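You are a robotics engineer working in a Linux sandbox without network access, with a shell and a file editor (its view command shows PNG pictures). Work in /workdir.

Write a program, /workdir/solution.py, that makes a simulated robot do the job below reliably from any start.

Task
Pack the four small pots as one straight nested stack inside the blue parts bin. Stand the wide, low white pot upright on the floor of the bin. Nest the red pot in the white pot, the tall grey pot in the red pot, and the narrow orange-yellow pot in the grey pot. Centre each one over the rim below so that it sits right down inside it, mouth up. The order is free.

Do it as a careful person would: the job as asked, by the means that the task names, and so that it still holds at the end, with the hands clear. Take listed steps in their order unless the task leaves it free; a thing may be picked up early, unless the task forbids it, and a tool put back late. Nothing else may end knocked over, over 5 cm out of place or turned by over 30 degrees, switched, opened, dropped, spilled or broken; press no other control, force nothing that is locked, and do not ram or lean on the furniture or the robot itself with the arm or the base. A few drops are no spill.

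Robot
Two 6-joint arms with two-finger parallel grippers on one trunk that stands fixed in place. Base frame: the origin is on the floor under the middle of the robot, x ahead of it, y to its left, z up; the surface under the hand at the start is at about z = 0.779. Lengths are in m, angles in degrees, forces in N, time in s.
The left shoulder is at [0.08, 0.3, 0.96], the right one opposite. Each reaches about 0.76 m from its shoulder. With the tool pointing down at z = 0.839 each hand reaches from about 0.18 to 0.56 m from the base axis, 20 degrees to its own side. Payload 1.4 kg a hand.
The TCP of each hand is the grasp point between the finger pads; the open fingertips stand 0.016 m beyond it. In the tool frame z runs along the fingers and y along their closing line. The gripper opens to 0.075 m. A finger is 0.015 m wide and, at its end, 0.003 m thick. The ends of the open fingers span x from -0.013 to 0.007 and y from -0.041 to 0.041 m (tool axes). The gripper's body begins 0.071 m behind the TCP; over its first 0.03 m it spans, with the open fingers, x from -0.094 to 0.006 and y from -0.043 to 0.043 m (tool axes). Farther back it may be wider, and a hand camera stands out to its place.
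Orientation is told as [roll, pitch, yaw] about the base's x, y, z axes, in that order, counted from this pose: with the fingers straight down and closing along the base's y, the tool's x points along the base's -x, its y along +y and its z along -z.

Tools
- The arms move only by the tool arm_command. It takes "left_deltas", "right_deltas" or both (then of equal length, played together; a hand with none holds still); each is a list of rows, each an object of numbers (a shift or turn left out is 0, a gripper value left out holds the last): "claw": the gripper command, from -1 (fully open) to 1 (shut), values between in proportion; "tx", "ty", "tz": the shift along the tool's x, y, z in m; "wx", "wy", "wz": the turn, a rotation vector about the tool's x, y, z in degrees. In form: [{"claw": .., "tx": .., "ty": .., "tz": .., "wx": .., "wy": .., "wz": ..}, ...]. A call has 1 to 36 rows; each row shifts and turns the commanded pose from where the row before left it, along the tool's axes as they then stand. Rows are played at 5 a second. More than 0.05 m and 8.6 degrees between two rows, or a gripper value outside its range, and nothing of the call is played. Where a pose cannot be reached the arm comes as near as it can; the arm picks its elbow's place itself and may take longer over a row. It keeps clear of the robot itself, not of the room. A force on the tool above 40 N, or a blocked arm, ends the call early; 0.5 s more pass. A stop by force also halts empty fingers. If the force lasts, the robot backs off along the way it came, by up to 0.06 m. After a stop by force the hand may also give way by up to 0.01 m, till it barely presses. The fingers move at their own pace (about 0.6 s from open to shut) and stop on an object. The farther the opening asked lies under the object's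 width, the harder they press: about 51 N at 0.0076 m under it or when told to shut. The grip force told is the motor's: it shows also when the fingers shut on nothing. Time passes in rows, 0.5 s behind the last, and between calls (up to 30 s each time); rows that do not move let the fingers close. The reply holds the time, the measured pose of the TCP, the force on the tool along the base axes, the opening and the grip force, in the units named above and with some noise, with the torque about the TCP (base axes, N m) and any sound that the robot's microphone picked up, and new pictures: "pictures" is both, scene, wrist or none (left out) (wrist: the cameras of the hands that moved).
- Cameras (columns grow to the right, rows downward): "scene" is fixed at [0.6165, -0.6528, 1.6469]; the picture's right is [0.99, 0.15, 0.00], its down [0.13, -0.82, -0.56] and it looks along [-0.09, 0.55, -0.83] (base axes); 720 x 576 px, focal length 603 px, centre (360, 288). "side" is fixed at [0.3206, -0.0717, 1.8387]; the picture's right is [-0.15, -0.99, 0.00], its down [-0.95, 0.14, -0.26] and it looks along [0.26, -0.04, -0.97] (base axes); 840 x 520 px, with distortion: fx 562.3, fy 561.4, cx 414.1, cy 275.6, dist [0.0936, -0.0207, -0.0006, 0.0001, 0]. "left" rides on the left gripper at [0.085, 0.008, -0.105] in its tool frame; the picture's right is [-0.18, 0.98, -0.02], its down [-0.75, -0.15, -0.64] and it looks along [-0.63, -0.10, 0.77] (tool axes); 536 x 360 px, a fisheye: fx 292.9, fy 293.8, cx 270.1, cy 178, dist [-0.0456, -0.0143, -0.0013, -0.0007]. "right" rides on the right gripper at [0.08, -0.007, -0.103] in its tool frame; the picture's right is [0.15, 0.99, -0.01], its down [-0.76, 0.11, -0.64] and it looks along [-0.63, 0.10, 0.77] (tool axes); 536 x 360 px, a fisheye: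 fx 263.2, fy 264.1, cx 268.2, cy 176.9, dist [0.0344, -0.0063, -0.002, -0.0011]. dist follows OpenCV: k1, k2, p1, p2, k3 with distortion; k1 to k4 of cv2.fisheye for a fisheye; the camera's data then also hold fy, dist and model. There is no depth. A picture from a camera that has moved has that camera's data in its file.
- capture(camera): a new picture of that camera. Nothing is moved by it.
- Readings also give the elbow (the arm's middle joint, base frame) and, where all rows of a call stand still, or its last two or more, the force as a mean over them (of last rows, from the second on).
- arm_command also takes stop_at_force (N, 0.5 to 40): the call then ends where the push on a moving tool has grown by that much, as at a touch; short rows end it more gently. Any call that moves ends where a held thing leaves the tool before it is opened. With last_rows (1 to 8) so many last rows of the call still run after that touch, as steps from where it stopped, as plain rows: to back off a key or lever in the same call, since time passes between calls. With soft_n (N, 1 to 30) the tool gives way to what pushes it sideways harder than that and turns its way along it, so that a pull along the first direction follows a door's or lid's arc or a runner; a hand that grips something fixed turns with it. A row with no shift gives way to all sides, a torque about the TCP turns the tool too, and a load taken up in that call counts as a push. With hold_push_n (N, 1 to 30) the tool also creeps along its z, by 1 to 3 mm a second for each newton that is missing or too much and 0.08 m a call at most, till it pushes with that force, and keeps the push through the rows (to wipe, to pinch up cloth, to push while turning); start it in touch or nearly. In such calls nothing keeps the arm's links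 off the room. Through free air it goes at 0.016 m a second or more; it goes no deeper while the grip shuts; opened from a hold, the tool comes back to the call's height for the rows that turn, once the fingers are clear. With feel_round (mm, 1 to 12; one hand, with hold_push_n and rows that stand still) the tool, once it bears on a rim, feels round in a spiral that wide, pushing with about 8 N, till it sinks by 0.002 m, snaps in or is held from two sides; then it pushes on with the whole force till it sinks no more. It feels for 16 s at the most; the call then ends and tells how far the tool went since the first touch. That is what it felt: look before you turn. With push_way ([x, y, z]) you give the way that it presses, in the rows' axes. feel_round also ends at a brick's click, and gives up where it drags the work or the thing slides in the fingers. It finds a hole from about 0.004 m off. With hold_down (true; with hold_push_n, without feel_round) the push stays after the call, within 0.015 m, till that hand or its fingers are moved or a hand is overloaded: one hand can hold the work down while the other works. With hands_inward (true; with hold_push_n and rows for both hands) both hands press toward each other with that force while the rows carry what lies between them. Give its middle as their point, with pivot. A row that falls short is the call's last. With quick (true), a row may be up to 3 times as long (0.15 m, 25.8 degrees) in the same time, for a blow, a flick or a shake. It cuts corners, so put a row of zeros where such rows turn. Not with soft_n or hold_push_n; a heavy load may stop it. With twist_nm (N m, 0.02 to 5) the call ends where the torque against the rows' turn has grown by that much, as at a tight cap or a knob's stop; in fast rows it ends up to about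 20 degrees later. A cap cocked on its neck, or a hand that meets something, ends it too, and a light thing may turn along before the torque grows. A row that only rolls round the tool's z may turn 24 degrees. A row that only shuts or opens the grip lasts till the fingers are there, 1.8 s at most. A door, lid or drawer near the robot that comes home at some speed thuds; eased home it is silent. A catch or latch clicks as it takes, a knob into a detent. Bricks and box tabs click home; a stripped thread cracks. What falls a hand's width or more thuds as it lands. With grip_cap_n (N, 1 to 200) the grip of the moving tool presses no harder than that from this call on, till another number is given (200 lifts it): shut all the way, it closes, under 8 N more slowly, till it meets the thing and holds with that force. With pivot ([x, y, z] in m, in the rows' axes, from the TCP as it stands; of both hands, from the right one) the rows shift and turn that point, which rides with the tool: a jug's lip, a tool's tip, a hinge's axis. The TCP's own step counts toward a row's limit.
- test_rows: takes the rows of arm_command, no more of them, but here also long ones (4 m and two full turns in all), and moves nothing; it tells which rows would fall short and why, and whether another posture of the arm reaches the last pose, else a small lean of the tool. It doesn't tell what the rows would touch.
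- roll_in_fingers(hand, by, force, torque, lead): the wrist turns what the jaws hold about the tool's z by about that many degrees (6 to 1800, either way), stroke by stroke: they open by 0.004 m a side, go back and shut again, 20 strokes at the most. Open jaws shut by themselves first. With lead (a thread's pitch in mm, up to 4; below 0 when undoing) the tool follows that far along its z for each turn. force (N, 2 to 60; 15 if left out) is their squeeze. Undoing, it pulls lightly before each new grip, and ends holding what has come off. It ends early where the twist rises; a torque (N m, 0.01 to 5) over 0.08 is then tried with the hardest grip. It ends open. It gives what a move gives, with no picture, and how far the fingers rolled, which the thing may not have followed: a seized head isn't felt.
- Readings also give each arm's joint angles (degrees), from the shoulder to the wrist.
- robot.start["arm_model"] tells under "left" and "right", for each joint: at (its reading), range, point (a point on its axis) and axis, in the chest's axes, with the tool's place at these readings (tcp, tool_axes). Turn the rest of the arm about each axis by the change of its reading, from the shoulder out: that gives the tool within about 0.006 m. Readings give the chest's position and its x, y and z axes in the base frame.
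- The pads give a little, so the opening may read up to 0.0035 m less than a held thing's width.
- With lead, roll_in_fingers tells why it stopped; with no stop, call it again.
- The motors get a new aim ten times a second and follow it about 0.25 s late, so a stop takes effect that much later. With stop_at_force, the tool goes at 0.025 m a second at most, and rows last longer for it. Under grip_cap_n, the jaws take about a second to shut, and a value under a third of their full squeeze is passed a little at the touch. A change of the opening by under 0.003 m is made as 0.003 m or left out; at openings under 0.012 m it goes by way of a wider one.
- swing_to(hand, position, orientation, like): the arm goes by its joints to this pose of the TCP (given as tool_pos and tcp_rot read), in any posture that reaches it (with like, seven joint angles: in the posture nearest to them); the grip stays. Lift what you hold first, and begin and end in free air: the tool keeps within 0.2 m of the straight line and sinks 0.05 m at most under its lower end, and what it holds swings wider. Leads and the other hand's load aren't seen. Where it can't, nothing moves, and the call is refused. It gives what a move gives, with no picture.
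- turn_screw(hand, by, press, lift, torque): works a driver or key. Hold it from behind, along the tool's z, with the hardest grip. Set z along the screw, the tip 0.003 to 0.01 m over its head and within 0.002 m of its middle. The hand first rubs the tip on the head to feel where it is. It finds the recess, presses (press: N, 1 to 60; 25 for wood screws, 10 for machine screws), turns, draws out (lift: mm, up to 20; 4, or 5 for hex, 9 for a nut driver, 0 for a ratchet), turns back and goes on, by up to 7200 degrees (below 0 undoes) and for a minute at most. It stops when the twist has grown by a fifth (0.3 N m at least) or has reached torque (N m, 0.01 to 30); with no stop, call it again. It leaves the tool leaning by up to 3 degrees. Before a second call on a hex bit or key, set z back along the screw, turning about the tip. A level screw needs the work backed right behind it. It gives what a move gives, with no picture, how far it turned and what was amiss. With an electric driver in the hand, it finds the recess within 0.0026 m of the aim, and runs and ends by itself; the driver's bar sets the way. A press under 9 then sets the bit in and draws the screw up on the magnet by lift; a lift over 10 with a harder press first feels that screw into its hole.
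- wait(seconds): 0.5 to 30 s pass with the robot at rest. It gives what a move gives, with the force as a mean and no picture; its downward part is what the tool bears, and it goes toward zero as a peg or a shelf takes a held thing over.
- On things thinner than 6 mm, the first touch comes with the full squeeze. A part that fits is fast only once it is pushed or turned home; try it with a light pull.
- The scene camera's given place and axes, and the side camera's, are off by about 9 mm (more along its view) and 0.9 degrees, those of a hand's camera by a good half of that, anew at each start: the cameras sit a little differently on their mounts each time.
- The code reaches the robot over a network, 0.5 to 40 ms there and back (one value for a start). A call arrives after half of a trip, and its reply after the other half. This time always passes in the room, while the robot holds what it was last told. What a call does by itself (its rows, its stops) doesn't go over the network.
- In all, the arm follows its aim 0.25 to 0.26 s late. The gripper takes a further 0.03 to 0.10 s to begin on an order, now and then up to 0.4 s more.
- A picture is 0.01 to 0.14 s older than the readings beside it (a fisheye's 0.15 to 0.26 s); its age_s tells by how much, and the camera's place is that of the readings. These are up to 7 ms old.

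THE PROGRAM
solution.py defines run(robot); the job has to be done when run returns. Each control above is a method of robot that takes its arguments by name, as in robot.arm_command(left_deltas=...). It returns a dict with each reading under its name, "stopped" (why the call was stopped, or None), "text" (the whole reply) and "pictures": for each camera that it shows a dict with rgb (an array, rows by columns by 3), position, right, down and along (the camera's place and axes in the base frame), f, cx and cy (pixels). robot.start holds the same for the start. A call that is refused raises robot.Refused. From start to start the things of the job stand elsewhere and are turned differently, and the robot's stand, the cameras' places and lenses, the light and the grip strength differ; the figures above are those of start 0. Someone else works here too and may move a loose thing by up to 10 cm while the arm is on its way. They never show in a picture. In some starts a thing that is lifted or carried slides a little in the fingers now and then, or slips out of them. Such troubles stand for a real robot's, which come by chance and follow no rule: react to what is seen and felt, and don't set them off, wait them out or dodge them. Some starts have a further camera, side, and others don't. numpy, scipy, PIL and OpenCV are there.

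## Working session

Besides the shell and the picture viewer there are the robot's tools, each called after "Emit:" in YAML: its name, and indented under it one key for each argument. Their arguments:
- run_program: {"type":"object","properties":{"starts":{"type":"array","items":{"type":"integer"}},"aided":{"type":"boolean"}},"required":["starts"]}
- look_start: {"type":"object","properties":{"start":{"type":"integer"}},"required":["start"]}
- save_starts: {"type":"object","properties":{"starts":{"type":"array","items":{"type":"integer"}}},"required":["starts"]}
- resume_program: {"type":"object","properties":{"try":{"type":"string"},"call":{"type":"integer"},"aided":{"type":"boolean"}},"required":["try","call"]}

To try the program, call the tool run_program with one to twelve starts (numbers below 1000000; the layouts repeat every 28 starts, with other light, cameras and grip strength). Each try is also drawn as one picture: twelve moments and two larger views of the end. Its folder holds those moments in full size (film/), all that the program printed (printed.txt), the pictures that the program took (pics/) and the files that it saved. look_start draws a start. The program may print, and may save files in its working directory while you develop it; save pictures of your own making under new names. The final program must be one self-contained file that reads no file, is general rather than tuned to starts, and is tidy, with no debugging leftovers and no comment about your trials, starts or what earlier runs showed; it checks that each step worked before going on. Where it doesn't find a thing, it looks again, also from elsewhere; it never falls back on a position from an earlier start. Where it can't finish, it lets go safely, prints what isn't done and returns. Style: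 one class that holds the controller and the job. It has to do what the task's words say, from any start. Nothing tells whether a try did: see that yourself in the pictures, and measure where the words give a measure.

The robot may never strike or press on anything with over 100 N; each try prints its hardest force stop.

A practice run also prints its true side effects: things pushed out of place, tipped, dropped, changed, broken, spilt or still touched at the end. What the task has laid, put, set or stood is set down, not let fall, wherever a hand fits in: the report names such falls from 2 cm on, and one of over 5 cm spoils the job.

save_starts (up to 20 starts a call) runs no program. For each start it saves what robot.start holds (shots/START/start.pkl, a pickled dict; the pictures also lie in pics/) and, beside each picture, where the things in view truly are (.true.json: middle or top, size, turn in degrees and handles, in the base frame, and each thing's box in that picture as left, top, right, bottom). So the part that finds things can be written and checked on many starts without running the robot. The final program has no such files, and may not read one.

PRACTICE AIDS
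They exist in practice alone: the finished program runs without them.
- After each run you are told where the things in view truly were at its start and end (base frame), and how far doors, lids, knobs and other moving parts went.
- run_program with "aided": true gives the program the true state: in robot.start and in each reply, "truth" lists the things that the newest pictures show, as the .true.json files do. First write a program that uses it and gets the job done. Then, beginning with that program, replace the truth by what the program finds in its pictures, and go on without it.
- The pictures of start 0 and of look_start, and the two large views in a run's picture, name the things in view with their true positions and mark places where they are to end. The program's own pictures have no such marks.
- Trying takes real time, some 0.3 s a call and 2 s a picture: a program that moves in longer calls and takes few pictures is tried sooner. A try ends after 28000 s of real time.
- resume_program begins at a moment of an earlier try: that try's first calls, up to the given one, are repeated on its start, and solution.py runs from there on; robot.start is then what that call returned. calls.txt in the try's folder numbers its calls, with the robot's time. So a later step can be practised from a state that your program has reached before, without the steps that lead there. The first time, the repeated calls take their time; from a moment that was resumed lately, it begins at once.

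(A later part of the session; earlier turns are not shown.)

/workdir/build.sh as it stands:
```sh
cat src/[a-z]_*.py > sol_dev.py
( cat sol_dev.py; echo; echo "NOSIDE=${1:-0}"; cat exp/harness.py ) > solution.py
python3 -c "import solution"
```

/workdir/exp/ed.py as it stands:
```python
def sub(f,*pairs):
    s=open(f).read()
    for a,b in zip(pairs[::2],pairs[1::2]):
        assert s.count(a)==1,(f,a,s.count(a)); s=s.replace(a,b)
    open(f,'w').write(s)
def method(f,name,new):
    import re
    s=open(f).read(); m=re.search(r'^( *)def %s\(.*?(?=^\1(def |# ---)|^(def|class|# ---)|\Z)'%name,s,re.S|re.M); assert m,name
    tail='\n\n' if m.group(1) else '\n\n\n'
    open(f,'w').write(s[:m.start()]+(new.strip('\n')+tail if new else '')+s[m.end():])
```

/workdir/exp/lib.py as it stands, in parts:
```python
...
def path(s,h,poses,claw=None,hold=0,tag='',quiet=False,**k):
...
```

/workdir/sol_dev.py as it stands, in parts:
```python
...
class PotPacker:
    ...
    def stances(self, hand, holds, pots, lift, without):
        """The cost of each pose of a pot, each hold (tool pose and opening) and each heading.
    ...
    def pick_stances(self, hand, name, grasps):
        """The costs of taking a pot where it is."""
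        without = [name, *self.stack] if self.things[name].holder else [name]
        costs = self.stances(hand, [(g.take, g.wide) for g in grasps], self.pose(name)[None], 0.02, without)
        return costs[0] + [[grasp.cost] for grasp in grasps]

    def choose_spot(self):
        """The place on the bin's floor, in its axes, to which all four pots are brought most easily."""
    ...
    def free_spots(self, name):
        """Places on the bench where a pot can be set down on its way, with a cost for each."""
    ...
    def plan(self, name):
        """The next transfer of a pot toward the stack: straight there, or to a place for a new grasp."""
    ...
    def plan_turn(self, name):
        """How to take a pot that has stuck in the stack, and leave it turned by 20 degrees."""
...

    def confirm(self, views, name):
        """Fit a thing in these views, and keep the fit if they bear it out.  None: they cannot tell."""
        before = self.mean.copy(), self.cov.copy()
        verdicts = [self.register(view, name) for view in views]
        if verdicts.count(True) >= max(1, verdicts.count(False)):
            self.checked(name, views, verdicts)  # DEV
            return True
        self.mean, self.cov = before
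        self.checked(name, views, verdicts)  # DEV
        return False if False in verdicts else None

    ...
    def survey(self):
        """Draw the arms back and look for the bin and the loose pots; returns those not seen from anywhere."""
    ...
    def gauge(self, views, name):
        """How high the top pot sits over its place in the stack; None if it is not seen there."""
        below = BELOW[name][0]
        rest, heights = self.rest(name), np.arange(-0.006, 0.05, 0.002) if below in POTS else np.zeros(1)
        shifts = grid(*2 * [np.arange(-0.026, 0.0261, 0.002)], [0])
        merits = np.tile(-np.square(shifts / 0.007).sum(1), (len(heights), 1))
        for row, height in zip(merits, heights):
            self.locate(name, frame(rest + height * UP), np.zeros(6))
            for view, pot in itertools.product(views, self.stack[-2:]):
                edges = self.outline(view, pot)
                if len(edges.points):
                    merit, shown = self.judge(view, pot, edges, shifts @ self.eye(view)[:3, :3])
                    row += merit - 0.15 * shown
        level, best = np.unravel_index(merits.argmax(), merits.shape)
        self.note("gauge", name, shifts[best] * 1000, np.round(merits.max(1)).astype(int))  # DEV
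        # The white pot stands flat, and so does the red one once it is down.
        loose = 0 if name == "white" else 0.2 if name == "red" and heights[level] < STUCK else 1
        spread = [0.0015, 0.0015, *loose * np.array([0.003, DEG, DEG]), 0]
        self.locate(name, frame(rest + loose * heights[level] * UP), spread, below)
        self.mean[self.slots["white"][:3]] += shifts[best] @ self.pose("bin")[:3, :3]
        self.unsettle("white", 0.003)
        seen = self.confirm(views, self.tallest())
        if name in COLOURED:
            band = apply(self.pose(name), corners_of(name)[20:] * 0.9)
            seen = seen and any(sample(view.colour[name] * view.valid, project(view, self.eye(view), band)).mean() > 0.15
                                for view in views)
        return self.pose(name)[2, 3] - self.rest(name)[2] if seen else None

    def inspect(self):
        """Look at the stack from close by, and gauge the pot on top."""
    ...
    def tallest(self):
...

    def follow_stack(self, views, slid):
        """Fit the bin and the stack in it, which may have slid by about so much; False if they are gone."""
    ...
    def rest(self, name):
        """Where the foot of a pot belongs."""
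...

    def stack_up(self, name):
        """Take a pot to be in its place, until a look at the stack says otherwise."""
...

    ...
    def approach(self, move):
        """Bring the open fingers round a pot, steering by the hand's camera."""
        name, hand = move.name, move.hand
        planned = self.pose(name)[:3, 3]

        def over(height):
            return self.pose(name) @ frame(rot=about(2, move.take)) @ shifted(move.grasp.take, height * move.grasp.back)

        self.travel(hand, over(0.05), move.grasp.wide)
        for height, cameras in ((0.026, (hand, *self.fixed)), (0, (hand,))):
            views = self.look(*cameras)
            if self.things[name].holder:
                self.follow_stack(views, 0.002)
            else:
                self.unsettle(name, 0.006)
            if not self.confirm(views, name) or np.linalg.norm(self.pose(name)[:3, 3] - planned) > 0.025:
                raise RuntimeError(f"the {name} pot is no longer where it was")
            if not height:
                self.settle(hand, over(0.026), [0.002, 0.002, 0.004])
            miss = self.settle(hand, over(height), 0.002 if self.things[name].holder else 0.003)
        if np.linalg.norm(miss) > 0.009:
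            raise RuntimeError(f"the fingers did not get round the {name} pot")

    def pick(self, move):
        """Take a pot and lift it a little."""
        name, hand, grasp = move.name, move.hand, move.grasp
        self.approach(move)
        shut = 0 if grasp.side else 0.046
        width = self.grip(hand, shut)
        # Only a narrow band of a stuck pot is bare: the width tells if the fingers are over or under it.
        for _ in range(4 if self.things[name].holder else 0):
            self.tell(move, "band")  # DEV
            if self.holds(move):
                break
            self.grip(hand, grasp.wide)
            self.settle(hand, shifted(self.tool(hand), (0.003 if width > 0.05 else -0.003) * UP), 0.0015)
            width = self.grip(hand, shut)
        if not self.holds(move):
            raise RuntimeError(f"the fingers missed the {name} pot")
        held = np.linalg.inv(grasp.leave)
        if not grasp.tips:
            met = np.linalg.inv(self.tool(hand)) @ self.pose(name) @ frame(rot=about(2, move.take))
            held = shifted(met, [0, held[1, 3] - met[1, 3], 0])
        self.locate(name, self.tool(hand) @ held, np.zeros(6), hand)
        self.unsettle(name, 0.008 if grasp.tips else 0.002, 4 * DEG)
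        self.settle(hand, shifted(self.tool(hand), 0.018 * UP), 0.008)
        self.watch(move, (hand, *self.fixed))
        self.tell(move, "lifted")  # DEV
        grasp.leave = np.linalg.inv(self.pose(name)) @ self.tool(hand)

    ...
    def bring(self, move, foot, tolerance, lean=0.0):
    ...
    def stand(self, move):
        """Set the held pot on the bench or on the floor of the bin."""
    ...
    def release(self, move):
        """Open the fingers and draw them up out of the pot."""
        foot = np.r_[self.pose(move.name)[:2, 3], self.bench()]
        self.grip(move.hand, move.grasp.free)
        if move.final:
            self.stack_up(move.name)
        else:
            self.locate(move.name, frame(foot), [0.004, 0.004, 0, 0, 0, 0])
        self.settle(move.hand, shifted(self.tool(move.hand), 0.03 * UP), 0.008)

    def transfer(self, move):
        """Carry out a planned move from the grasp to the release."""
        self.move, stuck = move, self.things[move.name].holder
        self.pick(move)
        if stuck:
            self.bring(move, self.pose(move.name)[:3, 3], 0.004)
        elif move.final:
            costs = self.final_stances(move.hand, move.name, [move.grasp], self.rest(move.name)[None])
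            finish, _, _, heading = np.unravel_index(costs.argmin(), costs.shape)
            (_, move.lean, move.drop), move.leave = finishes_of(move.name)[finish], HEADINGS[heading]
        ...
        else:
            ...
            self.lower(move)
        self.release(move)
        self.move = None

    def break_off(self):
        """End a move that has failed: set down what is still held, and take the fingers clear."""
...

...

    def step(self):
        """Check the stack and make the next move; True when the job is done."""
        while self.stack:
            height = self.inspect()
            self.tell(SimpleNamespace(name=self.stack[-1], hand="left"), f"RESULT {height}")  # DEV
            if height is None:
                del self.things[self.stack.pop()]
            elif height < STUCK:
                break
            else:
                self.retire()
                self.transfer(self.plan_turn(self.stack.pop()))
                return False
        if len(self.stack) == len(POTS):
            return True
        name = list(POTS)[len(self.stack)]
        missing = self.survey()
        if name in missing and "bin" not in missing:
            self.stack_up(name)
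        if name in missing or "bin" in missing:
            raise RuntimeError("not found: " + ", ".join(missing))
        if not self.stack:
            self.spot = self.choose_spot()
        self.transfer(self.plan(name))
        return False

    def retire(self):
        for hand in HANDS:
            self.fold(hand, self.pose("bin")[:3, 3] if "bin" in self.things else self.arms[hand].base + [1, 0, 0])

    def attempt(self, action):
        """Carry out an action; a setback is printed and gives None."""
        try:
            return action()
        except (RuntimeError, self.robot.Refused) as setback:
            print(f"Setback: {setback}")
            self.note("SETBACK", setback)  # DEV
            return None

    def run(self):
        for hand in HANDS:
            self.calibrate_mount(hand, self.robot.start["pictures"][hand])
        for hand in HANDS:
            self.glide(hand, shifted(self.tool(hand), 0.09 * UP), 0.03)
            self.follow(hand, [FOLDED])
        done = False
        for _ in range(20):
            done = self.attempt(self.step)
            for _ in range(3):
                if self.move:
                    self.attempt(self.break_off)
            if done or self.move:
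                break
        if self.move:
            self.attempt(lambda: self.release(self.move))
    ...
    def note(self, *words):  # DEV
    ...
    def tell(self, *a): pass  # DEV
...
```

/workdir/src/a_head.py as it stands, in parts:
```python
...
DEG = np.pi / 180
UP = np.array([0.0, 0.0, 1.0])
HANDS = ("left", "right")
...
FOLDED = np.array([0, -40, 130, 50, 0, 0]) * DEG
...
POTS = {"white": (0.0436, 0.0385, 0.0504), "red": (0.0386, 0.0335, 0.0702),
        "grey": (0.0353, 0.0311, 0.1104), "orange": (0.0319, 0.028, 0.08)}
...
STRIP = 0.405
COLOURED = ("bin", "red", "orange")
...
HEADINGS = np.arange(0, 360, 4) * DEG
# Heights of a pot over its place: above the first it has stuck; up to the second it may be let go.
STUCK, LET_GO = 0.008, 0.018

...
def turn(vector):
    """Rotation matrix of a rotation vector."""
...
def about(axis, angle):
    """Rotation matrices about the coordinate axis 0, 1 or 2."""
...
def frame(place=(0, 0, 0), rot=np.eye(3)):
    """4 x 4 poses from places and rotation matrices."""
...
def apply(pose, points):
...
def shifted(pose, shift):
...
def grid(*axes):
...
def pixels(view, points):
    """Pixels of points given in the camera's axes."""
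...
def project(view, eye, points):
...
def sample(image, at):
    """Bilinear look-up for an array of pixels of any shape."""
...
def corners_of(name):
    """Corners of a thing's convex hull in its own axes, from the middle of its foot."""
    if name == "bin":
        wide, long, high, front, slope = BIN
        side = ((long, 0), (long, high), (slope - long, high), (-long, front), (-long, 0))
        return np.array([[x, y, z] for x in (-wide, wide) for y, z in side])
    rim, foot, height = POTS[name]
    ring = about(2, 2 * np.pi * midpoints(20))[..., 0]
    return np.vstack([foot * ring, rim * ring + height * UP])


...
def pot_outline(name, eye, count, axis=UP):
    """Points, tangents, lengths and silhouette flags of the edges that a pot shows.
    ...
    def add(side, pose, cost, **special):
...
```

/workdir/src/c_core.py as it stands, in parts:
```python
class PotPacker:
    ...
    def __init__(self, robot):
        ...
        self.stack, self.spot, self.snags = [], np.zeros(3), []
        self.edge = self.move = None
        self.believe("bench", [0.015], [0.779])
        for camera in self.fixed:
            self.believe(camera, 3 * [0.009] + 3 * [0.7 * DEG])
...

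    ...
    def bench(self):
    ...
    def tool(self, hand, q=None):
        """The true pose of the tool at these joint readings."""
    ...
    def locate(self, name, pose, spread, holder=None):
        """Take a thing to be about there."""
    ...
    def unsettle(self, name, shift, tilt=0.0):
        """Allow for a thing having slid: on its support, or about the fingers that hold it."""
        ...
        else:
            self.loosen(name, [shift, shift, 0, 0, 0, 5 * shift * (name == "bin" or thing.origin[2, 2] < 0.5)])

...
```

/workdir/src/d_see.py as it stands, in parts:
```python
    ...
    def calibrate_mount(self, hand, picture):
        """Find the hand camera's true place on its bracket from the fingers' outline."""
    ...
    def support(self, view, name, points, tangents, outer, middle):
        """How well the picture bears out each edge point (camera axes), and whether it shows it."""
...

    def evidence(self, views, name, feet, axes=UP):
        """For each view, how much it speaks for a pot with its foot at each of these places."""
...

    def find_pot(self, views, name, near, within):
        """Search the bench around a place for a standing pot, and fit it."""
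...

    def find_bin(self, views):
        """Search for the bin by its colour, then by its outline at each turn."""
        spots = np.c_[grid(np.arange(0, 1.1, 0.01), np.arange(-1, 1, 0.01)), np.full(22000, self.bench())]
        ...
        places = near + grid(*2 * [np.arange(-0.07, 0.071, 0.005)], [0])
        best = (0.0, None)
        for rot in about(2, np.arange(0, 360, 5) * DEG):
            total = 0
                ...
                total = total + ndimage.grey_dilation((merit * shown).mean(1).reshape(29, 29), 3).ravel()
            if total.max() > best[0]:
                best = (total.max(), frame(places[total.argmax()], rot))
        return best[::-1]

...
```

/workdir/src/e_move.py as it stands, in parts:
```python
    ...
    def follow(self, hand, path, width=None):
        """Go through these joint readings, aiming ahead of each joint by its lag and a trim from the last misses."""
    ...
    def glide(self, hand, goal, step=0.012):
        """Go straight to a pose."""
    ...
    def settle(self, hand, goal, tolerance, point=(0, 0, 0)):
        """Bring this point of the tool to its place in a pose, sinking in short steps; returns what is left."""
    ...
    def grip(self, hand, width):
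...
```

```bash
cd /workdir && export OMP_NUM_THREADS=1 && cat > /tmp/e2.py <<'E'
import sys; sys.path[:0]=['exp']
from ed import *
A,C,D,M,P,G=('src/%s.py'%n for n in('a_head','c_core','d_see','e_move','f_plan','g_job'))
sub(A,'STUCK, LET_GO = 0.008','STUCK, LET_GO = 0.01')
sub(C,'''        self.edge = self.move = None
''','''        self.fallen, self.nested = set(), 0
        self.edge = self.move = None
''')
method(D,'evidence','''
    def evidence(self, views, name, feet, axis):
        """For each view, how much it speaks for a pot with its foot at each of these places."""
        found = np.zeros((len(views), len(feet)))
        for row, view in zip(found, views):
            eye = self.eye(view)
            middles = (feet + POTS[name][2] / 2 * axis - eye[:3, 3]) @ eye[:3, :3]
            likely = cv2.dilate(view.colour[name] if name in COLOURED else view.valid, np.ones((35, 35)))
            chosen = np.flatnonzero(sample(likely, pixels(view, middles)) > 0.5)
            for part in np.array_split(chosen, len(chosen) // 4000 + 1) if len(chosen) else ():
                points, tangents, lengths, outer = pot_outline(name, eye[:3, 3] - feet[part], 10, axis)
                merit, shown = self.support(view, name, (points + feet[part, None] - eye[:3, 3]) @ eye[:3, :3],
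                                            tangents @ eye[:3, :3], outer, middles[part, None])
                row[part] = (merit * shown * lengths).sum(1) / lengths.sum(1)
        return found
''')
method(D,'find_pot','''
    def find_pot(self, views, name):
        """Search the bench for a pot, also on its side if it may have fallen; returns a pose and its merit."""
        rim, foot, height = POTS[name]
        steps = np.arange(-0.65, 0.65, 0.004)
        spots = grid(steps, steps, [0]) + self.pose("bin")[:3, 3]
        free = np.min([np.linalg.norm(spots - arm.base, axis=1) for arm in self.arms.values()], 0) < 0.95
        for other in set(self.things) - {name, "bin"}:
            free &= np.linalg.norm((spots - self.pose(other)[:3, 3])[:, :2], axis=1) > 0.055
        postures, best = [frame()], (None, 0.0)
        if name in self.fallen:
            free &= np.abs(apply(np.linalg.inv(self.edge), spots)[:, 0] - STRIP / 2) < STRIP / 2 + 0.03
            lying = frame(foot * UP, about(1, np.arctan2(height, rim - foot)))
            postures += list(frame(rot=about(2, np.arange(0, 360, 12) * DEG)) @ lying)
        for posture in postures:
            found = np.zeros((len(views), len(spots)))
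            found[:, free] = self.evidence(views, name, spots[free] + posture[:3, 3], posture[:3, 2])
            found = ndimage.maximum_filter(found.reshape(-1, len(steps), len(steps)), (1, 3, 3))
            total = ndimage.gaussian_filter(np.maximum(found - 0.15, 0).sum(0), 0.7).ravel()
            if total.max() > best[1]:
                best = (shifted(posture, spots[total.argmax()]), total.max())
                self.note("find", name, best[0][:3, 2:].T.ravel(), total.max(), total[np.linalg.norm(spots - spots[total.argmax()], axis=1) > 0.04].max())  # DEV
        return best
''')
sub(D,'''        best = (0.0, None)
        for rot''','''        best = (None, 0.0)
        for rot''','''            if total.max() > best[0]:
                best = (total.max(), frame(places[total.argmax()], rot))
        return best[::-1]''','''            if total.max() > best[1]:
                best = (frame(places[total.argmax()], rot), total.max())
        return best''','then by its outline at each turn.','then by its outline at each turn; returns a pose and its merit.')
sub(G,'''        if name == "bin":
            pose, merit = self.find_bin(views)
        else:
            foot, merit = self.find_pot(views, name, self.pose("bin")[:3, 3], 0.65)
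            pose = frame(foot)
        if merit > 0.15:
            self.locate(name, pose, [0.012, 0.012, 0, 0, 0, 0.1 * (name == "bin")])
''','''        pose, merit = self.find_bin(views) if name == "bin" else self.find_pot(views, name)
        if merit > 0.15:
            self.locate(name, pose, np.zeros(6))
            self.unsettle(name, 0.012)
''','def confirm(self, views, name):','def confirm(self, views, name, majority=0):','max(1, verdicts.count(False))','max(1, verdicts.count(False) + majority)',
'''        seen = self.confirm(views, self.tallest())
        if name in COLOURED:
            band = apply(self.pose(name), corners_of(name)[20:] * 0.9)
            seen = seen and any(sample(view.colour[name] * view.valid, project(view, self.eye(view), band)).mean() > 0.15
                                for view in views)
        return self.pose(name)[2, 3] - self.rest(name)[2] if seen else None
''','''        seen = self.confirm(views, self.tallest(), majority=1)
        if seen and name in COLOURED:
            band = apply(self.pose(name), corners_of(name)[20:] * 0.9)
            seen = any(sample(view.colour[name] * view.valid, project(view, self.eye(view), band)).mean() > 0.15
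                       for view in views)
        return None if seen is False else self.pose(name)[2, 3] - self.rest(name)[2]
''')
sub(C,'5 * shift * (name','8 * shift * (name')
method(G,'break_off','''
    def carries(self, move):
        return move.name in self.things and self.things[move.name].holder == move.hand

    def break_off(self):
        """End a move that has failed: set down what is still held, and take the fingers clear."""
        move = self.move
        name, hand = move.name, move.hand
        if self.carries(move) and not self.holds(move):
            self.fallen.add(name)
            del self.things[name]
            if np.linalg.norm((self.tool(hand)[:3, 3] - self.rest(name))[:2]) < 0.08:
                self.stack_up(name)
        else:
            self.snags.append(self.tool(hand, self.arms[hand].goal))
        if self.carries(move):
            spots, costs = self.free_spots(name)
            holds = [(move.grasp.leave, move.grasp.free)]
            costs = costs[:, None] + self.stances(hand, holds, frame(spots), 0.025, [])[:, 0]
            spot, heading = np.unravel_index(costs.argmin(), costs.shape)
            move.final, move.spot, move.leave, move.lean, move.drop = False, spots[spot], HEADINGS[heading], 0, 0
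            self.stand(move)
            self.release(move)
        else:
            self.grip(hand, move.grasp.wide)
            self.move = None
            self.settle(hand, shifted(self.tool(hand) @ frame(-0.02 * UP), 0.025 * UP), 0.015)

    def let_go(self):
        """Lower a pot that cannot be taken anywhere until it bears on something, and release it."""
        self.move.final = False
        self.bring(self.move, np.r_[self.pose(self.move.name)[:2, 3], self.bench()], 0.005)
        self.release(self.move)
''')
sub(G,'''        self.locate(name, self.tool(hand) @ held, np.zeros(6), hand)
''','''        self.locate(name, self.tool(hand) @ held, np.zeros(6), hand)
        self.stack = [pot for pot in self.stack if pot != name]
        self.fallen.discard(name)
''','''        self.settle(move.hand, shifted(self.tool(move.hand), 0.03 * UP), 0.008)
''','''        self.move = None
        self.settle(move.hand, shifted(self.tool(move.hand), 0.03 * UP), 0.008)
''','''        self.release(move)
        self.move = None
''','''        self.release(move)
''','''            if self.things[name].holder:
                self.follow_stack(views, 0.002)
            else:
                self.unsettle(name, 0.006)
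            if not self.confirm(views, name) or''','''            self.unsettle("white" if name in self.stack else name, 0.006)
            if not self.confirm(views, name) or''','0.002 if self.things[name].holder else 0.003','0.002 if name in self.stack else 0.003',
'range(4 if self.things[name].holder else 0)','range(4 if name in self.stack else 0)','move, self.things[move.name].holder','move, move.name in self.stack')
sub(P,'[name, *self.stack] if self.things[name].holder else [name]','self.stack if name in self.stack else [name]')
method(G,'step','''
    def step(self):
        """Check the stack, and make the next move unless the job is done."""
        while self.stack:
            name, self.nested = self.stack[-1], len(self.stack) - 1
            height = self.inspect()
            self.tell(SimpleNamespace(name=name, hand="left"), f"RESULT {height}")  # DEV
            if height is None:
                del self.things[self.stack.pop()]
            elif height < STUCK:
                break
            else:
                self.retire()
                return self.transfer(self.plan_turn(name))
        self.nested = len(self.stack)
        if self.nested < len(POTS):
            name, missing = list(POTS)[self.nested], self.survey()
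            if name in missing and "bin" not in missing:
                # It may lie on its side, or be in the stack after all.
                self.fallen.add(name)
                self.stack_up(name)
            if name in missing:
                raise RuntimeError("not found: " + ", ".join(missing))
            if not self.stack:
                self.spot = self.choose_spot()
            self.transfer(self.plan(name))

    def begin(self):
        """Calibrate the hands' cameras and draw the arms up and back."""
        for hand in HANDS:
            self.calibrate_mount(hand, self.robot.start["pictures"][hand])
        for hand in HANDS:
            self.glide(hand, shifted(self.tool(hand), 0.09 * UP), 0.03)
            self.follow(hand, [FOLDED])
''')
method(G,'attempt','''
    def attempt(self, action):
        """Carry out an action; a setback ends it and is printed."""
        try:
            action()
        except (RuntimeError, self.robot.Refused) as setback:
            print(f"Setback: {setback}")
            self.note("SETBACK", setback)  # DEV
''')
method(G,'run','''
    def run(self):
        self.attempt(self.begin)
        for _ in range(24):
            self.attempt(self.step)
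            for remedy in (self.break_off, self.break_off, self.break_off, self.let_go):
                if self.move:
                    self.attempt(remedy)
            if self.nested == len(POTS) or self.move:
                break
        if not self.move:
            self.attempt(self.retire)
        left = ", ".join(list(POTS)[self.nested:])
        print(f"Not done: these pots are not nested in the bin: {left}." if left else "The four pots are nested in the bin.")
''')
E
python3 /tmp/e2.py && sh build.sh && (python3 exp/t2.py 20 15 14 24 26 23 25 27 > /tmp/o1 2>&1 &  python3 exp/t2.py 17 4 16 19 0 1 3 5 6 7 8 10 11 12 > /tmp/o2 2>&1; wait); cat /tmp/o1 /tmp/o2 | cut -c1-150
```

```text
start 20
    spot [-1.    0.33  0.  ] 67.94500453172104
    plan white left final tilt 61 side -1 gcost 1.5 pick 1.8 total 18.7 direct 18.7
    plan red right [ 0.56 -0.05  0.79] tilt 37 side -1 gcost 0.2 pick 0.4 total 31.3 direct 2991.4
    plan red left final tilt 61 side 1 gcost 1.5 pick 1.7 total 26.6 direct 26.6
    plan grey right [ 0.56 -0.03  0.79] tilt 48 side -1 gcost 0.6 pick 1.2 total 9.2 direct 2992.2
    plan grey left final tilt 69 side 1 gcost 2.5 pick 2.6 total 3.8 direct 3.8
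    plan orange left final tilt 73 side 0 gcost 3.1 pick 3.8 total 4.6 direct 4.6
    15s
start 15
    spot [-1.    0.67  0.  ] 32.09116727937826
    plan white left final tilt 53 side -1 gcost 0.9 pick 0.9 total 11.0 direct 11.0
    plan red left final tilt 53 side 1 gcost 0.9 pick 2.7 total 11.7 direct 11.7
    plan grey right final tilt 69 side 1 gcost 2.5 pick 3.2 total 5.7 direct 5.7
    plan orange left final tilt 65 side 0 gcost 2.0 pick 2.1 total 2.9 direct 2.9
    7s
start 14
    spot [ 0.   -0.67  0.  ] 17.28684290497559
    plan white left final tilt 67tip side -1 gcost 7.2 pick 9.5 total 12.3 direct 12.3
    plan red right final tilt 37 side 1 gcost 0.2 pick 0.3 total 0.7 direct 0.7
    plan grey right final tilt 43 side 1 gcost 0.4 pick 0.5 total 0.9 direct 0.9
    plan orange right final tilt 57 side 0 gcost 1.2 pick 3.1 total 3.3 direct 3.3
    14s
start 24
    spot [ 0.   -0.33  0.  ] 23.611100966216945
    plan white left final tilt 37 side -1 gcost 0.2 pick 0.4 total 1.0 direct 1.0
    plan red right final tilt 43 side 1 gcost 0.4 pick 0.5 total 0.9 direct 0.9
    plan grey right final tilt 69 side -1 gcost 2.5 pick 3.5 total 3.6 direct 3.6
    plan orange left final tilt 73 side 0 gcost 12.1 pick 18.0 total 18.1 direct 18.1
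    14s
start 26
    spot [-1.    0.33  0.  ] 41.985792228698976
    plan white left [0.54 0.02 0.79] tilt 37 side -1 gcost 0.2 pick 0.4 total 8.5 direct 8.5
    plan white right final tilt 23 side -1 gcost 0.0 pick 1.4 total 3.7 direct 3.7
    plan red right final tilt 37 side 1 gcost 0.2 pick 0.6 total 1.0 direct 1.0
    plan grey right final tilt 65 side 1 gcost 2.0 pick 2.9 total 3.0 direct 3.0
    plan orange left final tilt 73 side 0 gcost 19.1 pick 28.4 total 28.7 direct 28.7
    35s
start 23
    spot [ 0.   -0.33  0.  ] 2.8380433951622117
    plan white right final tilt 31 side 1 gcost 0.1 pick 0.4 total 0.7 direct 0.7
    plan red right final tilt 22 side -1 gcost 0.0 pick 0.2 total 0.3 direct 0.3
    plan grey right final tilt 37 side -1 gcost 0.2 pick 0.5 total 0.6 direct 0.6
    plan orange right final tilt 48 side 0 gcost 0.6 pick 1.2 total 1.3 direct 1.3
    28s
start 25
    spot [ 0.   -0.33  0.  ] 3.6942372639425836
    plan white left final tilt 23 side 1 gcost 0.0 pick 0.2 total 1.0 direct 1.0
    plan red left final tilt 30 side 1 gcost 0.1 pick 0.2 total 0.7 direct 0.7
    plan grey left final tilt 48 side -1 gcost 0.6 pick 1.3 total 1.4 direct 1.4
    plan orange left final tilt 37 side 0 gcost 0.2 pick 0.5 total 0.6 direct 0.6
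    25s
start 27
    spot [ 0.   -0.33  0.  ] 11.897049025011828
    plan white left final tilt 43 side -1 gcost 0.4 pick 0.6 total 1.3 direct 1.3
    plan red right final tilt 48 side 1 gcost 0.6 pick 0.8 total 1.5 direct 1.5
    plan grey right final tilt 69 side -1 gcost 2.5 pick 3.5 total 3.7 direct 3.7
    plan orange left final tilt 73 side 0 gcost 3.1 pick 5.2 total 5.4 direct 5.4
    12s
start 17
    spot [ 0.   -0.33  0.  ] 5.32750811923179
    plan white right final tilt 37 side 1 gcost 0.2 pick 0.6 total 0.9 direct 0.9
    plan red right final tilt 22 side 1 gcost 0.0 pick 0.2 total 0.3 direct 0.3
    plan grey right final tilt 30 side 1 gcost 0.1 pick 0.3 total 0.4 direct 0.4
    plan orange right final tilt 48 side 0 gcost 0.6 pick 3.6 total 3.7 direct 3.7
    26s
start 4
    spot [-1.    0.33  0.  ] 21.503580005080963
    plan white left final tilt 43 side 1 gcost 0.4 pick 0.6 total 4.4 direct 4.4
    plan red right final tilt 37 side 1 gcost 0.2 pick 0.5 total 1.1 direct 1.1
    plan grey right final tilt 69 side 1 gcost 2.5 pick 3.3 total 3.5 direct 3.5
    plan orange left final tilt 73 side 0 gcost 7.1 pick 11.4 total 11.6 direct 11.6
    18s
start 16
    spot [0. 0. 0.] 45.05307583143655
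    plan white left [0.54 0.03 0.78] tilt 48 side 1 gcost 0.6 pick 1.1 total 7.9 direct 25.1
    plan white right final tilt 31 side 1 gcost 0.1 pick 0.6 total 2.6 direct 2.6
    plan red right final tilt 37 side 1 gcost 0.2 pick 0.3 total 0.9 direct 0.9
    plan grey right final tilt 48 side -1 gcost 0.6 pick 0.9 total 1.2 direct 1.2
    plan orange left final tilt 73 side 0 gcost 12.1 pick 25.6 total 26.6 direct 26.6
    22s
start 19
    spot [0. 0. 0.] 12.103107856434804
    plan white left final tilt 31 side 1 gcost 0.1 pick 0.4 total 2.3 direct 2.3
    plan red right final tilt 37 side -1 gcost 0.2 pick 0.5 total 0.7 direct 0.7
    plan grey right final tilt 61 side 1 gcost 1.5 pick 2.8 total 2.9 direct 2.9
    plan orange right final tilt 73 side 0 gcost 3.1 pick 5.5 total 5.6 direct 5.6
    16s
start 0
    spot [ 0.   -0.33  0.  ] 13.539372826240937
    plan white right final tilt 37 side 1 gcost 0.2 pick 0.4 total 1.0 direct 1.0
    plan red right final tilt 48 side 1 gcost 0.6 pick 1.0 total 1.3 direct 1.3
    plan grey right final tilt 57 side -1 gcost 1.2 pick 2.4 total 2.6 direct 2.6
    plan orange right final tilt 73 side 0 gcost 4.1 pick 8.6 total 8.7 direct 8.7
    17s
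start 1
    spot [ 0.   -0.33  0.  ] 12.974722885139565
    plan white right final tilt 37 side -1 gcost 0.2 pick 1.0 total 3.2 direct 3.2
    plan red right final tilt 37 side -1 gcost 0.2 pick 0.7 total 1.6 direct 1.6
    plan grey right final tilt 65 side 1 gcost 2.0 pick 2.7 total 3.2 direct 3.2
    plan orange left final tilt 73 side 0 gcost 3.1 pick 4.2 total 5.0 direct 5.0
    21s
start 3
    spot [0. 0. 0.] 6.734672746210501
    plan white left final tilt 31 side 1 gcost 0.1 pick 0.3 total 1.0 direct 1.0
    plan red left final tilt 43 side 1 gcost 0.4 pick 0.7 total 1.1 direct 1.1
    plan grey left final tilt 69 side -1 gcost 2.5 pick 3.5 total 3.6 direct 3.6
    plan orange left final tilt 43 side 0 gcost 0.4 pick 0.9 total 1.0 direct 1.0
    36s
start 5
    spot [ 0.   -0.33  0.  ] 8.99075386032205
    plan white left final tilt 31 side 1 gcost 0.1 pick 0.2 total 1.7 direct 1.7
    plan red left final tilt 43 side 1 gcost 0.4 pick 1.2 total 1.9 direct 1.9
    plan grey right final tilt 65 side -1 gcost 2.0 pick 2.3 total 3.3 direct 3.3
    plan orange left final tilt 53 side 0 gcost 0.9 pick 1.5 total 2.0 direct 2.0
    10s
start 6
    spot [ 0.   -0.33  0.  ] 5.510473922786821
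    plan white left final tilt 23 side 1 gcost 0.0 pick 0.1 total 0.5 direct 0.5
    plan red left final tilt 48 side 1 gcost 0.6 pick 1.8 total 2.7 direct 2.7
    plan grey left final tilt 53 side -1 gcost 0.9 pick 1.6 total 1.7 direct 1.7
    plan orange left final tilt 37 side 0 gcost 0.2 pick 0.4 total 0.6 direct 0.6
    19s
start 7
    spot [ 0.   -0.33  0.  ] 3.0149182262914302
    plan white left final tilt 31 side 1 gcost 0.1 pick 0.3 total 1.0 direct 1.0
    plan red left final tilt 37 side 1 gcost 0.2 pick 0.4 total 0.9 direct 0.9
    plan grey left final tilt 37 side -1 gcost 0.2 pick 0.6 total 0.7 direct 0.7
    plan orange left final tilt 30 side 0 gcost 0.1 pick 0.3 total 0.4 direct 0.4
    25s
start 8
    spot [ 0.   -0.33  0.  ] 8.661278690330189
    plan white right final tilt 31 side -1 gcost 0.1 pick 0.2 total 0.6 direct 0.6
    plan red right final tilt 48 side -1 gcost 0.6 pick 1.2 total 1.4 direct 1.4
    plan grey left final tilt 69 side -1 gcost 2.5 pick 4.7 total 4.8 direct 4.8
    plan orange right final tilt 53 side 0 gcost 0.9 pick 1.7 total 1.9 direct 1.9
    29s
start 10
    spot [ 0.   -0.33  0.  ] 14.54691126535485
    plan white left final tilt 23 side -1 gcost 0.0 pick 0.2 total 1.2 direct 1.2
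    plan red left final tilt 37 side -1 gcost 0.2 pick 0.7 total 1.2 direct 1.2
    plan grey right [0.41 0.08 0.78] tilt 57 side 1 gcost 1.2 pick 2.3 total 7.0 direct 170.3
    plan grey left final tilt 30 side -1 gcost 0.1 pick 0.2 total 0.6 direct 0.6
    plan orange left final tilt 48 side 0 gcost 0.6 pick 1.4 total 1.6 direct 1.6
    38s
start 11
    spot [ 0.   -0.33  0.  ] 6.170140747908178
    plan white left final tilt 37 side -1 gcost 0.2 pick 0.4 total 1.0 direct 1.0
    plan red right final tilt 43 side 1 gcost 0.4 pick 0.9 total 1.3 direct 1.3
    plan grey right final tilt 57 side -1 gcost 1.2 pick 1.7 total 2.0 direct 2.0
    plan orange left final tilt 57 side 0 gcost 1.2 pick 1.6 total 1.9 direct 1.9
    13s
start 12
    spot [0. 0. 0.] 5.681588757493582
    plan white right final tilt 37 side 1 gcost 0.2 pick 0.8 total 1.6 direct 1.6
    plan red right final tilt 30 side -1 gcost 0.1 pick 0.2 total 0.5 direct 0.5
    plan grey right final tilt 37 side -1 gcost 0.2 pick 0.5 total 0.8 direct 0.8
    plan orange right final tilt 65 side 0 gcost 2.0 pick 2.7 total 2.8 direct 2.8
    15s
```

Emit:
run_program:
  starts: [20,15,14,23,24,25,26,27,17,47,32,48]
  aided: true

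```text
start 20: the program ran to its end; ended at 320 s after 267 calls; force stops 0; side effects: none; picture: runs/014_start20/film.png
truly, at the start (base frame, m): oil pot middle [0.563, 0.282, 0.81], turned -160.0 degrees; tote top [0.747, 0.054, 0.789], turned 20.0 degrees; spare pot middle [0.612, -0.303, 0.82], turned -126.0 degrees; brush jar middle [0.683, -0.153, 0.84], turned -178.0 degrees; resin pot middle [0.748, 0.259, 0.825], turned 110.0 degrees; parts bin middle [0.747, 0.054, 0.843], turned 20.0 degrees
truly, at the end (base frame, m): oil pot middle [0.721, 0.046, 0.814], turned -180.0 degrees; spare pot middle [0.721, 0.046, 0.828], turned -88.0 degrees; brush jar middle [0.722, 0.045, 0.871], turned -167.0 degrees; resin pot middle [0.722, 0.045, 0.876], turned 87.0 degrees
The four pots are nested in the bin.

start 15: the program ran to its end; ended at 287 s after 236 calls; force stops 0; side effects: none; picture: runs/014_start15/film.png
truly, at the start (base frame, m): oil pot middle [0.506, 0.245, 0.811], turned -137.0 degrees; tote top [0.724, 0.061, 0.79], turned 81.0 degrees; spare pot middle [0.599, -0.136, 0.821], turned 37.0 degrees; brush jar middle [0.773, -0.256, 0.841], turned 112.0 degrees; resin pot middle [0.679, 0.294, 0.826], turned 12.0 degrees; parts bin middle [0.724, 0.061, 0.845], turned 81.0 degrees
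truly, at the end (base frame, m): oil pot middle [0.709, 0.083, 0.815], turned -134.0 degrees; spare pot middle [0.709, 0.083, 0.829], turned 81.0 degrees; brush jar middle [0.71, 0.083, 0.871], turned 138.0 degrees; resin pot middle [0.71, 0.083, 0.876], turned -4.0 degrees
The four pots are nested in the bin.

start 14: the program ran to its end; ended at 289 s after 222 calls; force stops 0; side effects: none; picture: runs/014_start14/film.png
truly, at the start (base frame, m): oil pot middle [0.793, 0.059, 0.796], turned 107.0 degrees; tote top [0.586, -0.007, 0.774], turned -103.0 degrees; spare pot middle [0.457, -0.269, 0.806], turned 31.0 degrees; brush jar middle [0.54, -0.358, 0.826], turned -11.0 degrees; resin pot middle [0.712, -0.146, 0.811], turned 101.0 degrees; parts bin middle [0.586, -0.007, 0.829], turned -103.0 degrees
truly, at the end (base frame, m): oil pot middle [0.553, 0.001, 0.8], turned 120.0 degrees; spare pot middle [0.553, 0.001, 0.814], turned 67.0 degrees; brush jar middle [0.553, 0.0, 0.856], turned 26.0 degrees; resin pot middle [0.553, 0.0, 0.862], turned 100.0 degrees; parts bin middle [0.587, -0.007, 0.829], turned -103.0 degrees
Setback: the orange pot is no longer where it was
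The four pots are nested in the bin.

start 23: the program ran to its end; ended at 247 s after 205 calls; force stops 0; side effects: none; picture: runs/014_start23/film.png
truly, at the start (base frame, m): oil pot middle [0.619, -0.325, 0.81], turned 137.0 degrees; tote top [0.371, -0.47, 0.789], turned 150.0 degrees; spare pot middle [0.27, -0.662, 0.82], turned 67.0 degrees; brush jar middle [0.437, -0.686, 0.84], turned 95.0 degrees; resin pot middle [0.687, -0.425, 0.825], turned 48.0 degrees; parts bin middle [0.371, -0.47, 0.843], turned 150.0 degrees
truly, at the end (base frame, m): oil pot middle [0.378, -0.453, 0.814], turned 72.0 degrees; tote top [0.371, -0.47, 0.789], turned 150.0 degrees; spare pot middle [0.378, -0.453, 0.828], turned 110.0 degrees; brush jar middle [0.377, -0.454, 0.871], turned 107.0 degrees; resin pot middle [0.377, -0.453, 0.876], turned 34.0 degrees; parts bin middle [0.371, -0.47, 0.843], turned 150.0 degrees
Setback: the red pot is no longer where it was
The four pots are nested in the bin.

start 24: the program ran to its end; ended at 444 s after 362 calls; force stops 0; side effects: none; picture: runs/014_start24/film.png
truly, at the start (base frame, m): oil pot middle [0.588, 0.357, 0.813], turned -10.0 degrees; tote top [0.578, 0.019, 0.791], turned -95.0 degrees; spare pot middle [0.521, -0.165, 0.823], turned -130.0 degrees; brush jar middle [0.752, -0.093, 0.843], turned 101.0 degrees; resin pot middle [0.815, 0.155, 0.828], turned -76.0 degrees; parts bin middle [0.578, 0.019, 0.847], turned -95.0 degrees
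truly, at the end (base frame, m): oil pot middle [0.558, 0.02, 0.817], turned -67.0 degrees; spare pot middle [0.558, 0.02, 0.831], turned -109.0 degrees; brush jar middle [0.559, 0.02, 0.874], turned 119.0 degrees; resin pot middle [0.829, 0.144, 0.828], turned 56.0 degrees; parts bin middle [0.578, 0.019, 0.847], turned -95.0 degrees
Setback: the fingers missed the orange pot
Setback: no hand can bring the orange pot to the stack
Setback: no hand can bring the orange pot to the stack
Setback: no hand can bring the orange pot to the stack
Setback: no hand can bring the orange pot to the stack
Setback: no hand can bring the orange pot to the stack
Setback: no hand can bring the orange pot to the stack
Setback: no hand can bring the orange pot to the stack
Setback: no hand can bring the orange pot to the stack
Setback: no hand can bring the orange pot to the stack
Setback: no hand can bring the orange pot to the stack
Setback: no hand can bring the orange pot to the stack
Setback: no hand can bring the orange pot to the stack
Setback: no hand can bring the orange pot to the stack
Setback: no hand can bring the orange pot to the stack
Setback: no hand can bring the orange pot to the stack
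Setback: no hand can bring the orange pot to the stack
Setback: no hand can bring the orange pot to the stack
Setback: no hand can bring the orange pot to the stack
Setback: no hand can bring the orange pot to the stack
Setback: no hand can bring the orange pot to the stack
Not done: these pots are not nested in the bin: orange.

start 25: the program ran to its end; ended at 278 s after 232 calls; force stops 0; side effects: none; picture: runs/014_start25/film.png
truly, at the start (base frame, m): oil pot middle [0.197, 0.743, 0.813], turned 51.0 degrees; tote top [0.398, 0.483, 0.792], turned 108.0 degrees; spare pot middle [0.484, 0.26, 0.823], turned -13.0 degrees; brush jar middle [0.686, 0.439, 0.843], turned -43.0 degrees; resin pot middle [0.336, 0.774, 0.828], turned -170.0 degrees; parts bin middle [0.398, 0.483, 0.844], turned 108.0 degrees
truly, at the end (base frame, m): oil pot middle [0.419, 0.486, 0.817], turned 68.0 degrees; tote top [0.398, 0.483, 0.792], turned 108.0 degrees; spare pot middle [0.419, 0.486, 0.831], turned 66.0 degrees; brush jar middle [0.418, 0.486, 0.873], turned -46.0 degrees; resin pot middle [0.418, 0.486, 0.879], turned 170.0 degrees; parts bin middle [0.398, 0.483, 0.844], turned 108.0 degrees
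Setback: the bin is no longer where it was
The four pots are nested in the bin.

start 26: the program ran to its end; ended at 458 s after 373 calls; force stops 0; side effects: none; picture: runs/014_start26/film.png
truly, at the start (base frame, m): oil pot middle [0.58, 0.171, 0.812], turned 166.0 degrees; tote top [0.549, -0.166, 0.791], turned 120.0 degrees; spare pot middle [0.606, -0.535, 0.822], turned -22.0 degrees; brush jar middle [0.769, -0.289, 0.842], turned 113.0 degrees; resin pot middle [0.767, -0.017, 0.827], turned 135.0 degrees; parts bin middle [0.549, -0.166, 0.846], turned 120.0 degrees
truly, at the end (base frame, m): oil pot middle [0.571, -0.159, 0.816], turned 112.0 degrees; tote top [0.55, -0.166, 0.791], turned 120.0 degrees; spare pot middle [0.571, -0.159, 0.83], turned -20.0 degrees; brush jar middle [0.571, -0.159, 0.873], turned 81.0 degrees; resin pot middle [0.807, 0.014, 0.827], turned 134.0 degrees; parts bin middle [0.55, -0.166, 0.846], turned 120.0 degrees
Setback: the orange pot is no longer where it was
Setback: no hand can bring the orange pot to the stack
Setback: no hand can bring the orange pot to the stack
Setback: no hand can bring the orange pot to the stack
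Setback: no hand can bring the orange pot to the stack
Setback: no hand can bring the orange pot to the stack
Setback: no hand can bring the orange pot to the stack
Setback: no hand can bring the orange pot to the stack
Setback: no hand can bring the orange pot to the stack
Setback: no hand can bring the orange pot to the stack
Setback: no hand can bring the orange pot to the stack
Setback: no hand can bring the orange pot to the stack
Setback: no hand can bring the orange pot to the stack
Setback: no hand can bring the orange pot to the stack
Setback: no hand can bring the orange pot to the stack
Setback: no hand can bring the orange pot to the stack
Setback: no hand can bring the orange pot to the stack
Setback: no hand can bring the orange pot to the stack
Setback: no hand can bring the orange pot to the stack
Setback: no hand can bring the orange pot to the stack
Not done: these pots are not nested in the bin: orange.

start 27: the program ran to its end; ended at 259 s after 208 calls; force stops 0; side effects: none; picture: runs/014_start27/film.png
truly, at the start (base frame, m): oil pot middle [0.613, 0.186, 0.803], turned 77.0 degrees; tote top [0.615, 0.003, 0.782], turned -70.0 degrees; spare pot middle [0.658, -0.278, 0.813], turned -138.0 degrees; brush jar middle [0.772, -0.164, 0.833], turned 164.0 degrees; resin pot middle [0.807, 0.306, 0.818], turned -45.0 degrees; parts bin middle [0.615, 0.003, 0.835], turned -70.0 degrees
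truly, at the end (base frame, m): oil pot middle [0.602, -0.003, 0.807], turned 70.0 degrees; spare pot middle [0.602, -0.003, 0.821], turned -86.0 degrees; brush jar middle [0.602, -0.002, 0.863], turned 173.0 degrees; resin pot middle [0.602, -0.002, 0.869], turned -78.0 degrees
The four pots are nested in the bin.

start 17: the program ran to its end; ended at 311 s after 225 calls; force stops 0; side effects: none; picture: runs/014_start17/film.png
truly, at the start (base frame, m): oil pot middle [0.572, 0.023, 0.805], turned 13.0 degrees; tote top [0.379, -0.236, 0.784], turned -143.0 degrees; spare pot middle [0.482, -0.477, 0.815], turned -23.0 degrees; brush jar middle [0.572, -0.303, 0.835], turned 171.0 degrees; resin pot middle [0.634, -0.194, 0.82], turned 75.0 degrees; parts bin middle [0.379, -0.236, 0.84], turned -143.0 degrees
truly, at the end (base frame, m): oil pot middle [0.367, -0.22, 0.809], turned -46.0 degrees; tote top [0.379, -0.236, 0.784], turned -143.0 degrees; spare pot middle [0.367, -0.22, 0.823], turned 14.0 degrees; brush jar middle [0.366, -0.22, 0.866], turned -159.0 degrees; resin pot middle [0.366, -0.221, 0.872], turned 92.0 degrees; parts bin middle [0.379, -0.236, 0.84], turned -143.0 degrees
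Setback: stopped in row 7 (right hand): the held thing left the tool; the commanded pose is now the measured one
Setback: the grey pot is no longer where it was
The four pots are nested in the bin.

start 47: the program ran to its end; ended at 276 s after 201 calls; force stops 0; side effects: none; picture: runs/014_start47/film.png
truly, at the start (base frame, m): oil pot middle [0.624, 0.271, 0.8], turned 12.0 degrees; tote top [0.535, -0.083, 0.779], turned -8.0 degrees; spare pot middle [0.624, -0.414, 0.81], turned -18.0 degrees; brush jar middle [0.719, -0.122, 0.83], turned 177.0 degrees; resin pot middle [0.734, -0.011, 0.815], turned 25.0 degrees; parts bin middle [0.535, -0.083, 0.835], turned -8.0 degrees
truly, at the end (base frame, m): oil pot middle [0.533, -0.099, 0.804], turned -30.0 degrees; spare pot middle [0.533, -0.099, 0.818], turned 28.0 degrees; brush jar middle [0.533, -0.1, 0.861], turned 153.0 degrees; resin pot middle [0.533, -0.101, 0.866], turned 9.0 degrees; parts bin middle [0.535, -0.083, 0.835], turned -8.0 degrees
Setback: the white pot is no longer where it was
The four pots are nested in the bin.

start 32: the program ran to its end; ended at 350 s after 255 calls; force stops 0; side effects: none; picture: runs/014_start32/film.png
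truly, at the start (base frame, m): oil pot middle [0.626, 0.318, 0.81], turned -144.0 degrees; tote top [0.589, -0.043, 0.788], turned 136.0 degrees; spare pot middle [0.618, -0.325, 0.82], turned -18.0 degrees; brush jar middle [0.777, -0.242, 0.839], turned -95.0 degrees; resin pot middle [0.818, 0.212, 0.824], turned -155.0 degrees; parts bin middle [0.589, -0.043, 0.844], turned 136.0 degrees
truly, at the end (base frame, m): oil pot middle [0.59, -0.067, 0.814], turned 166.0 degrees; spare pot middle [0.59, -0.067, 0.827], turned 25.0 degrees; brush jar middle [0.59, -0.066, 0.87], turned -78.0 degrees; resin pot middle [0.59, -0.066, 0.876], turned 174.0 degrees; parts bin middle [0.589, -0.043, 0.844], turned 136.0 degrees
Setback: the orange pot is no longer where it was
Setback: the orange pot is no longer where it was
Setback: the orange pot is no longer where it was
The four pots are nested in the bin.

start 48: the program ran to its end; ended at 360 s after 284 calls; force stops 0; side effects: oil pot was let fall 2 cm into its place; picture: runs/014_start48/film.png
truly, at the start (base frame, m): oil pot middle [0.563, 0.282, 0.81], turned -160.0 degrees; tote top [0.747, 0.054, 0.789], turned 20.0 degrees; spare pot middle [0.612, -0.303, 0.82], turned -126.0 degrees; brush jar middle [0.683, -0.153, 0.84], turned -178.0 degrees; resin pot middle [0.748, 0.259, 0.825], turned 110.0 degrees
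truly, at the end (base frame, m): oil pot middle [0.728, 0.058, 0.814], turned -161.0 degrees; spare pot middle [0.728, 0.058, 0.828], turned -89.0 degrees; brush jar middle [0.73, 0.058, 0.87], turned -156.0 degrees; resin pot middle [0.73, 0.058, 0.876], turned 95.0 degrees
Setback: the red pot is no longer where it was
The four pots are nested in the bin.
```

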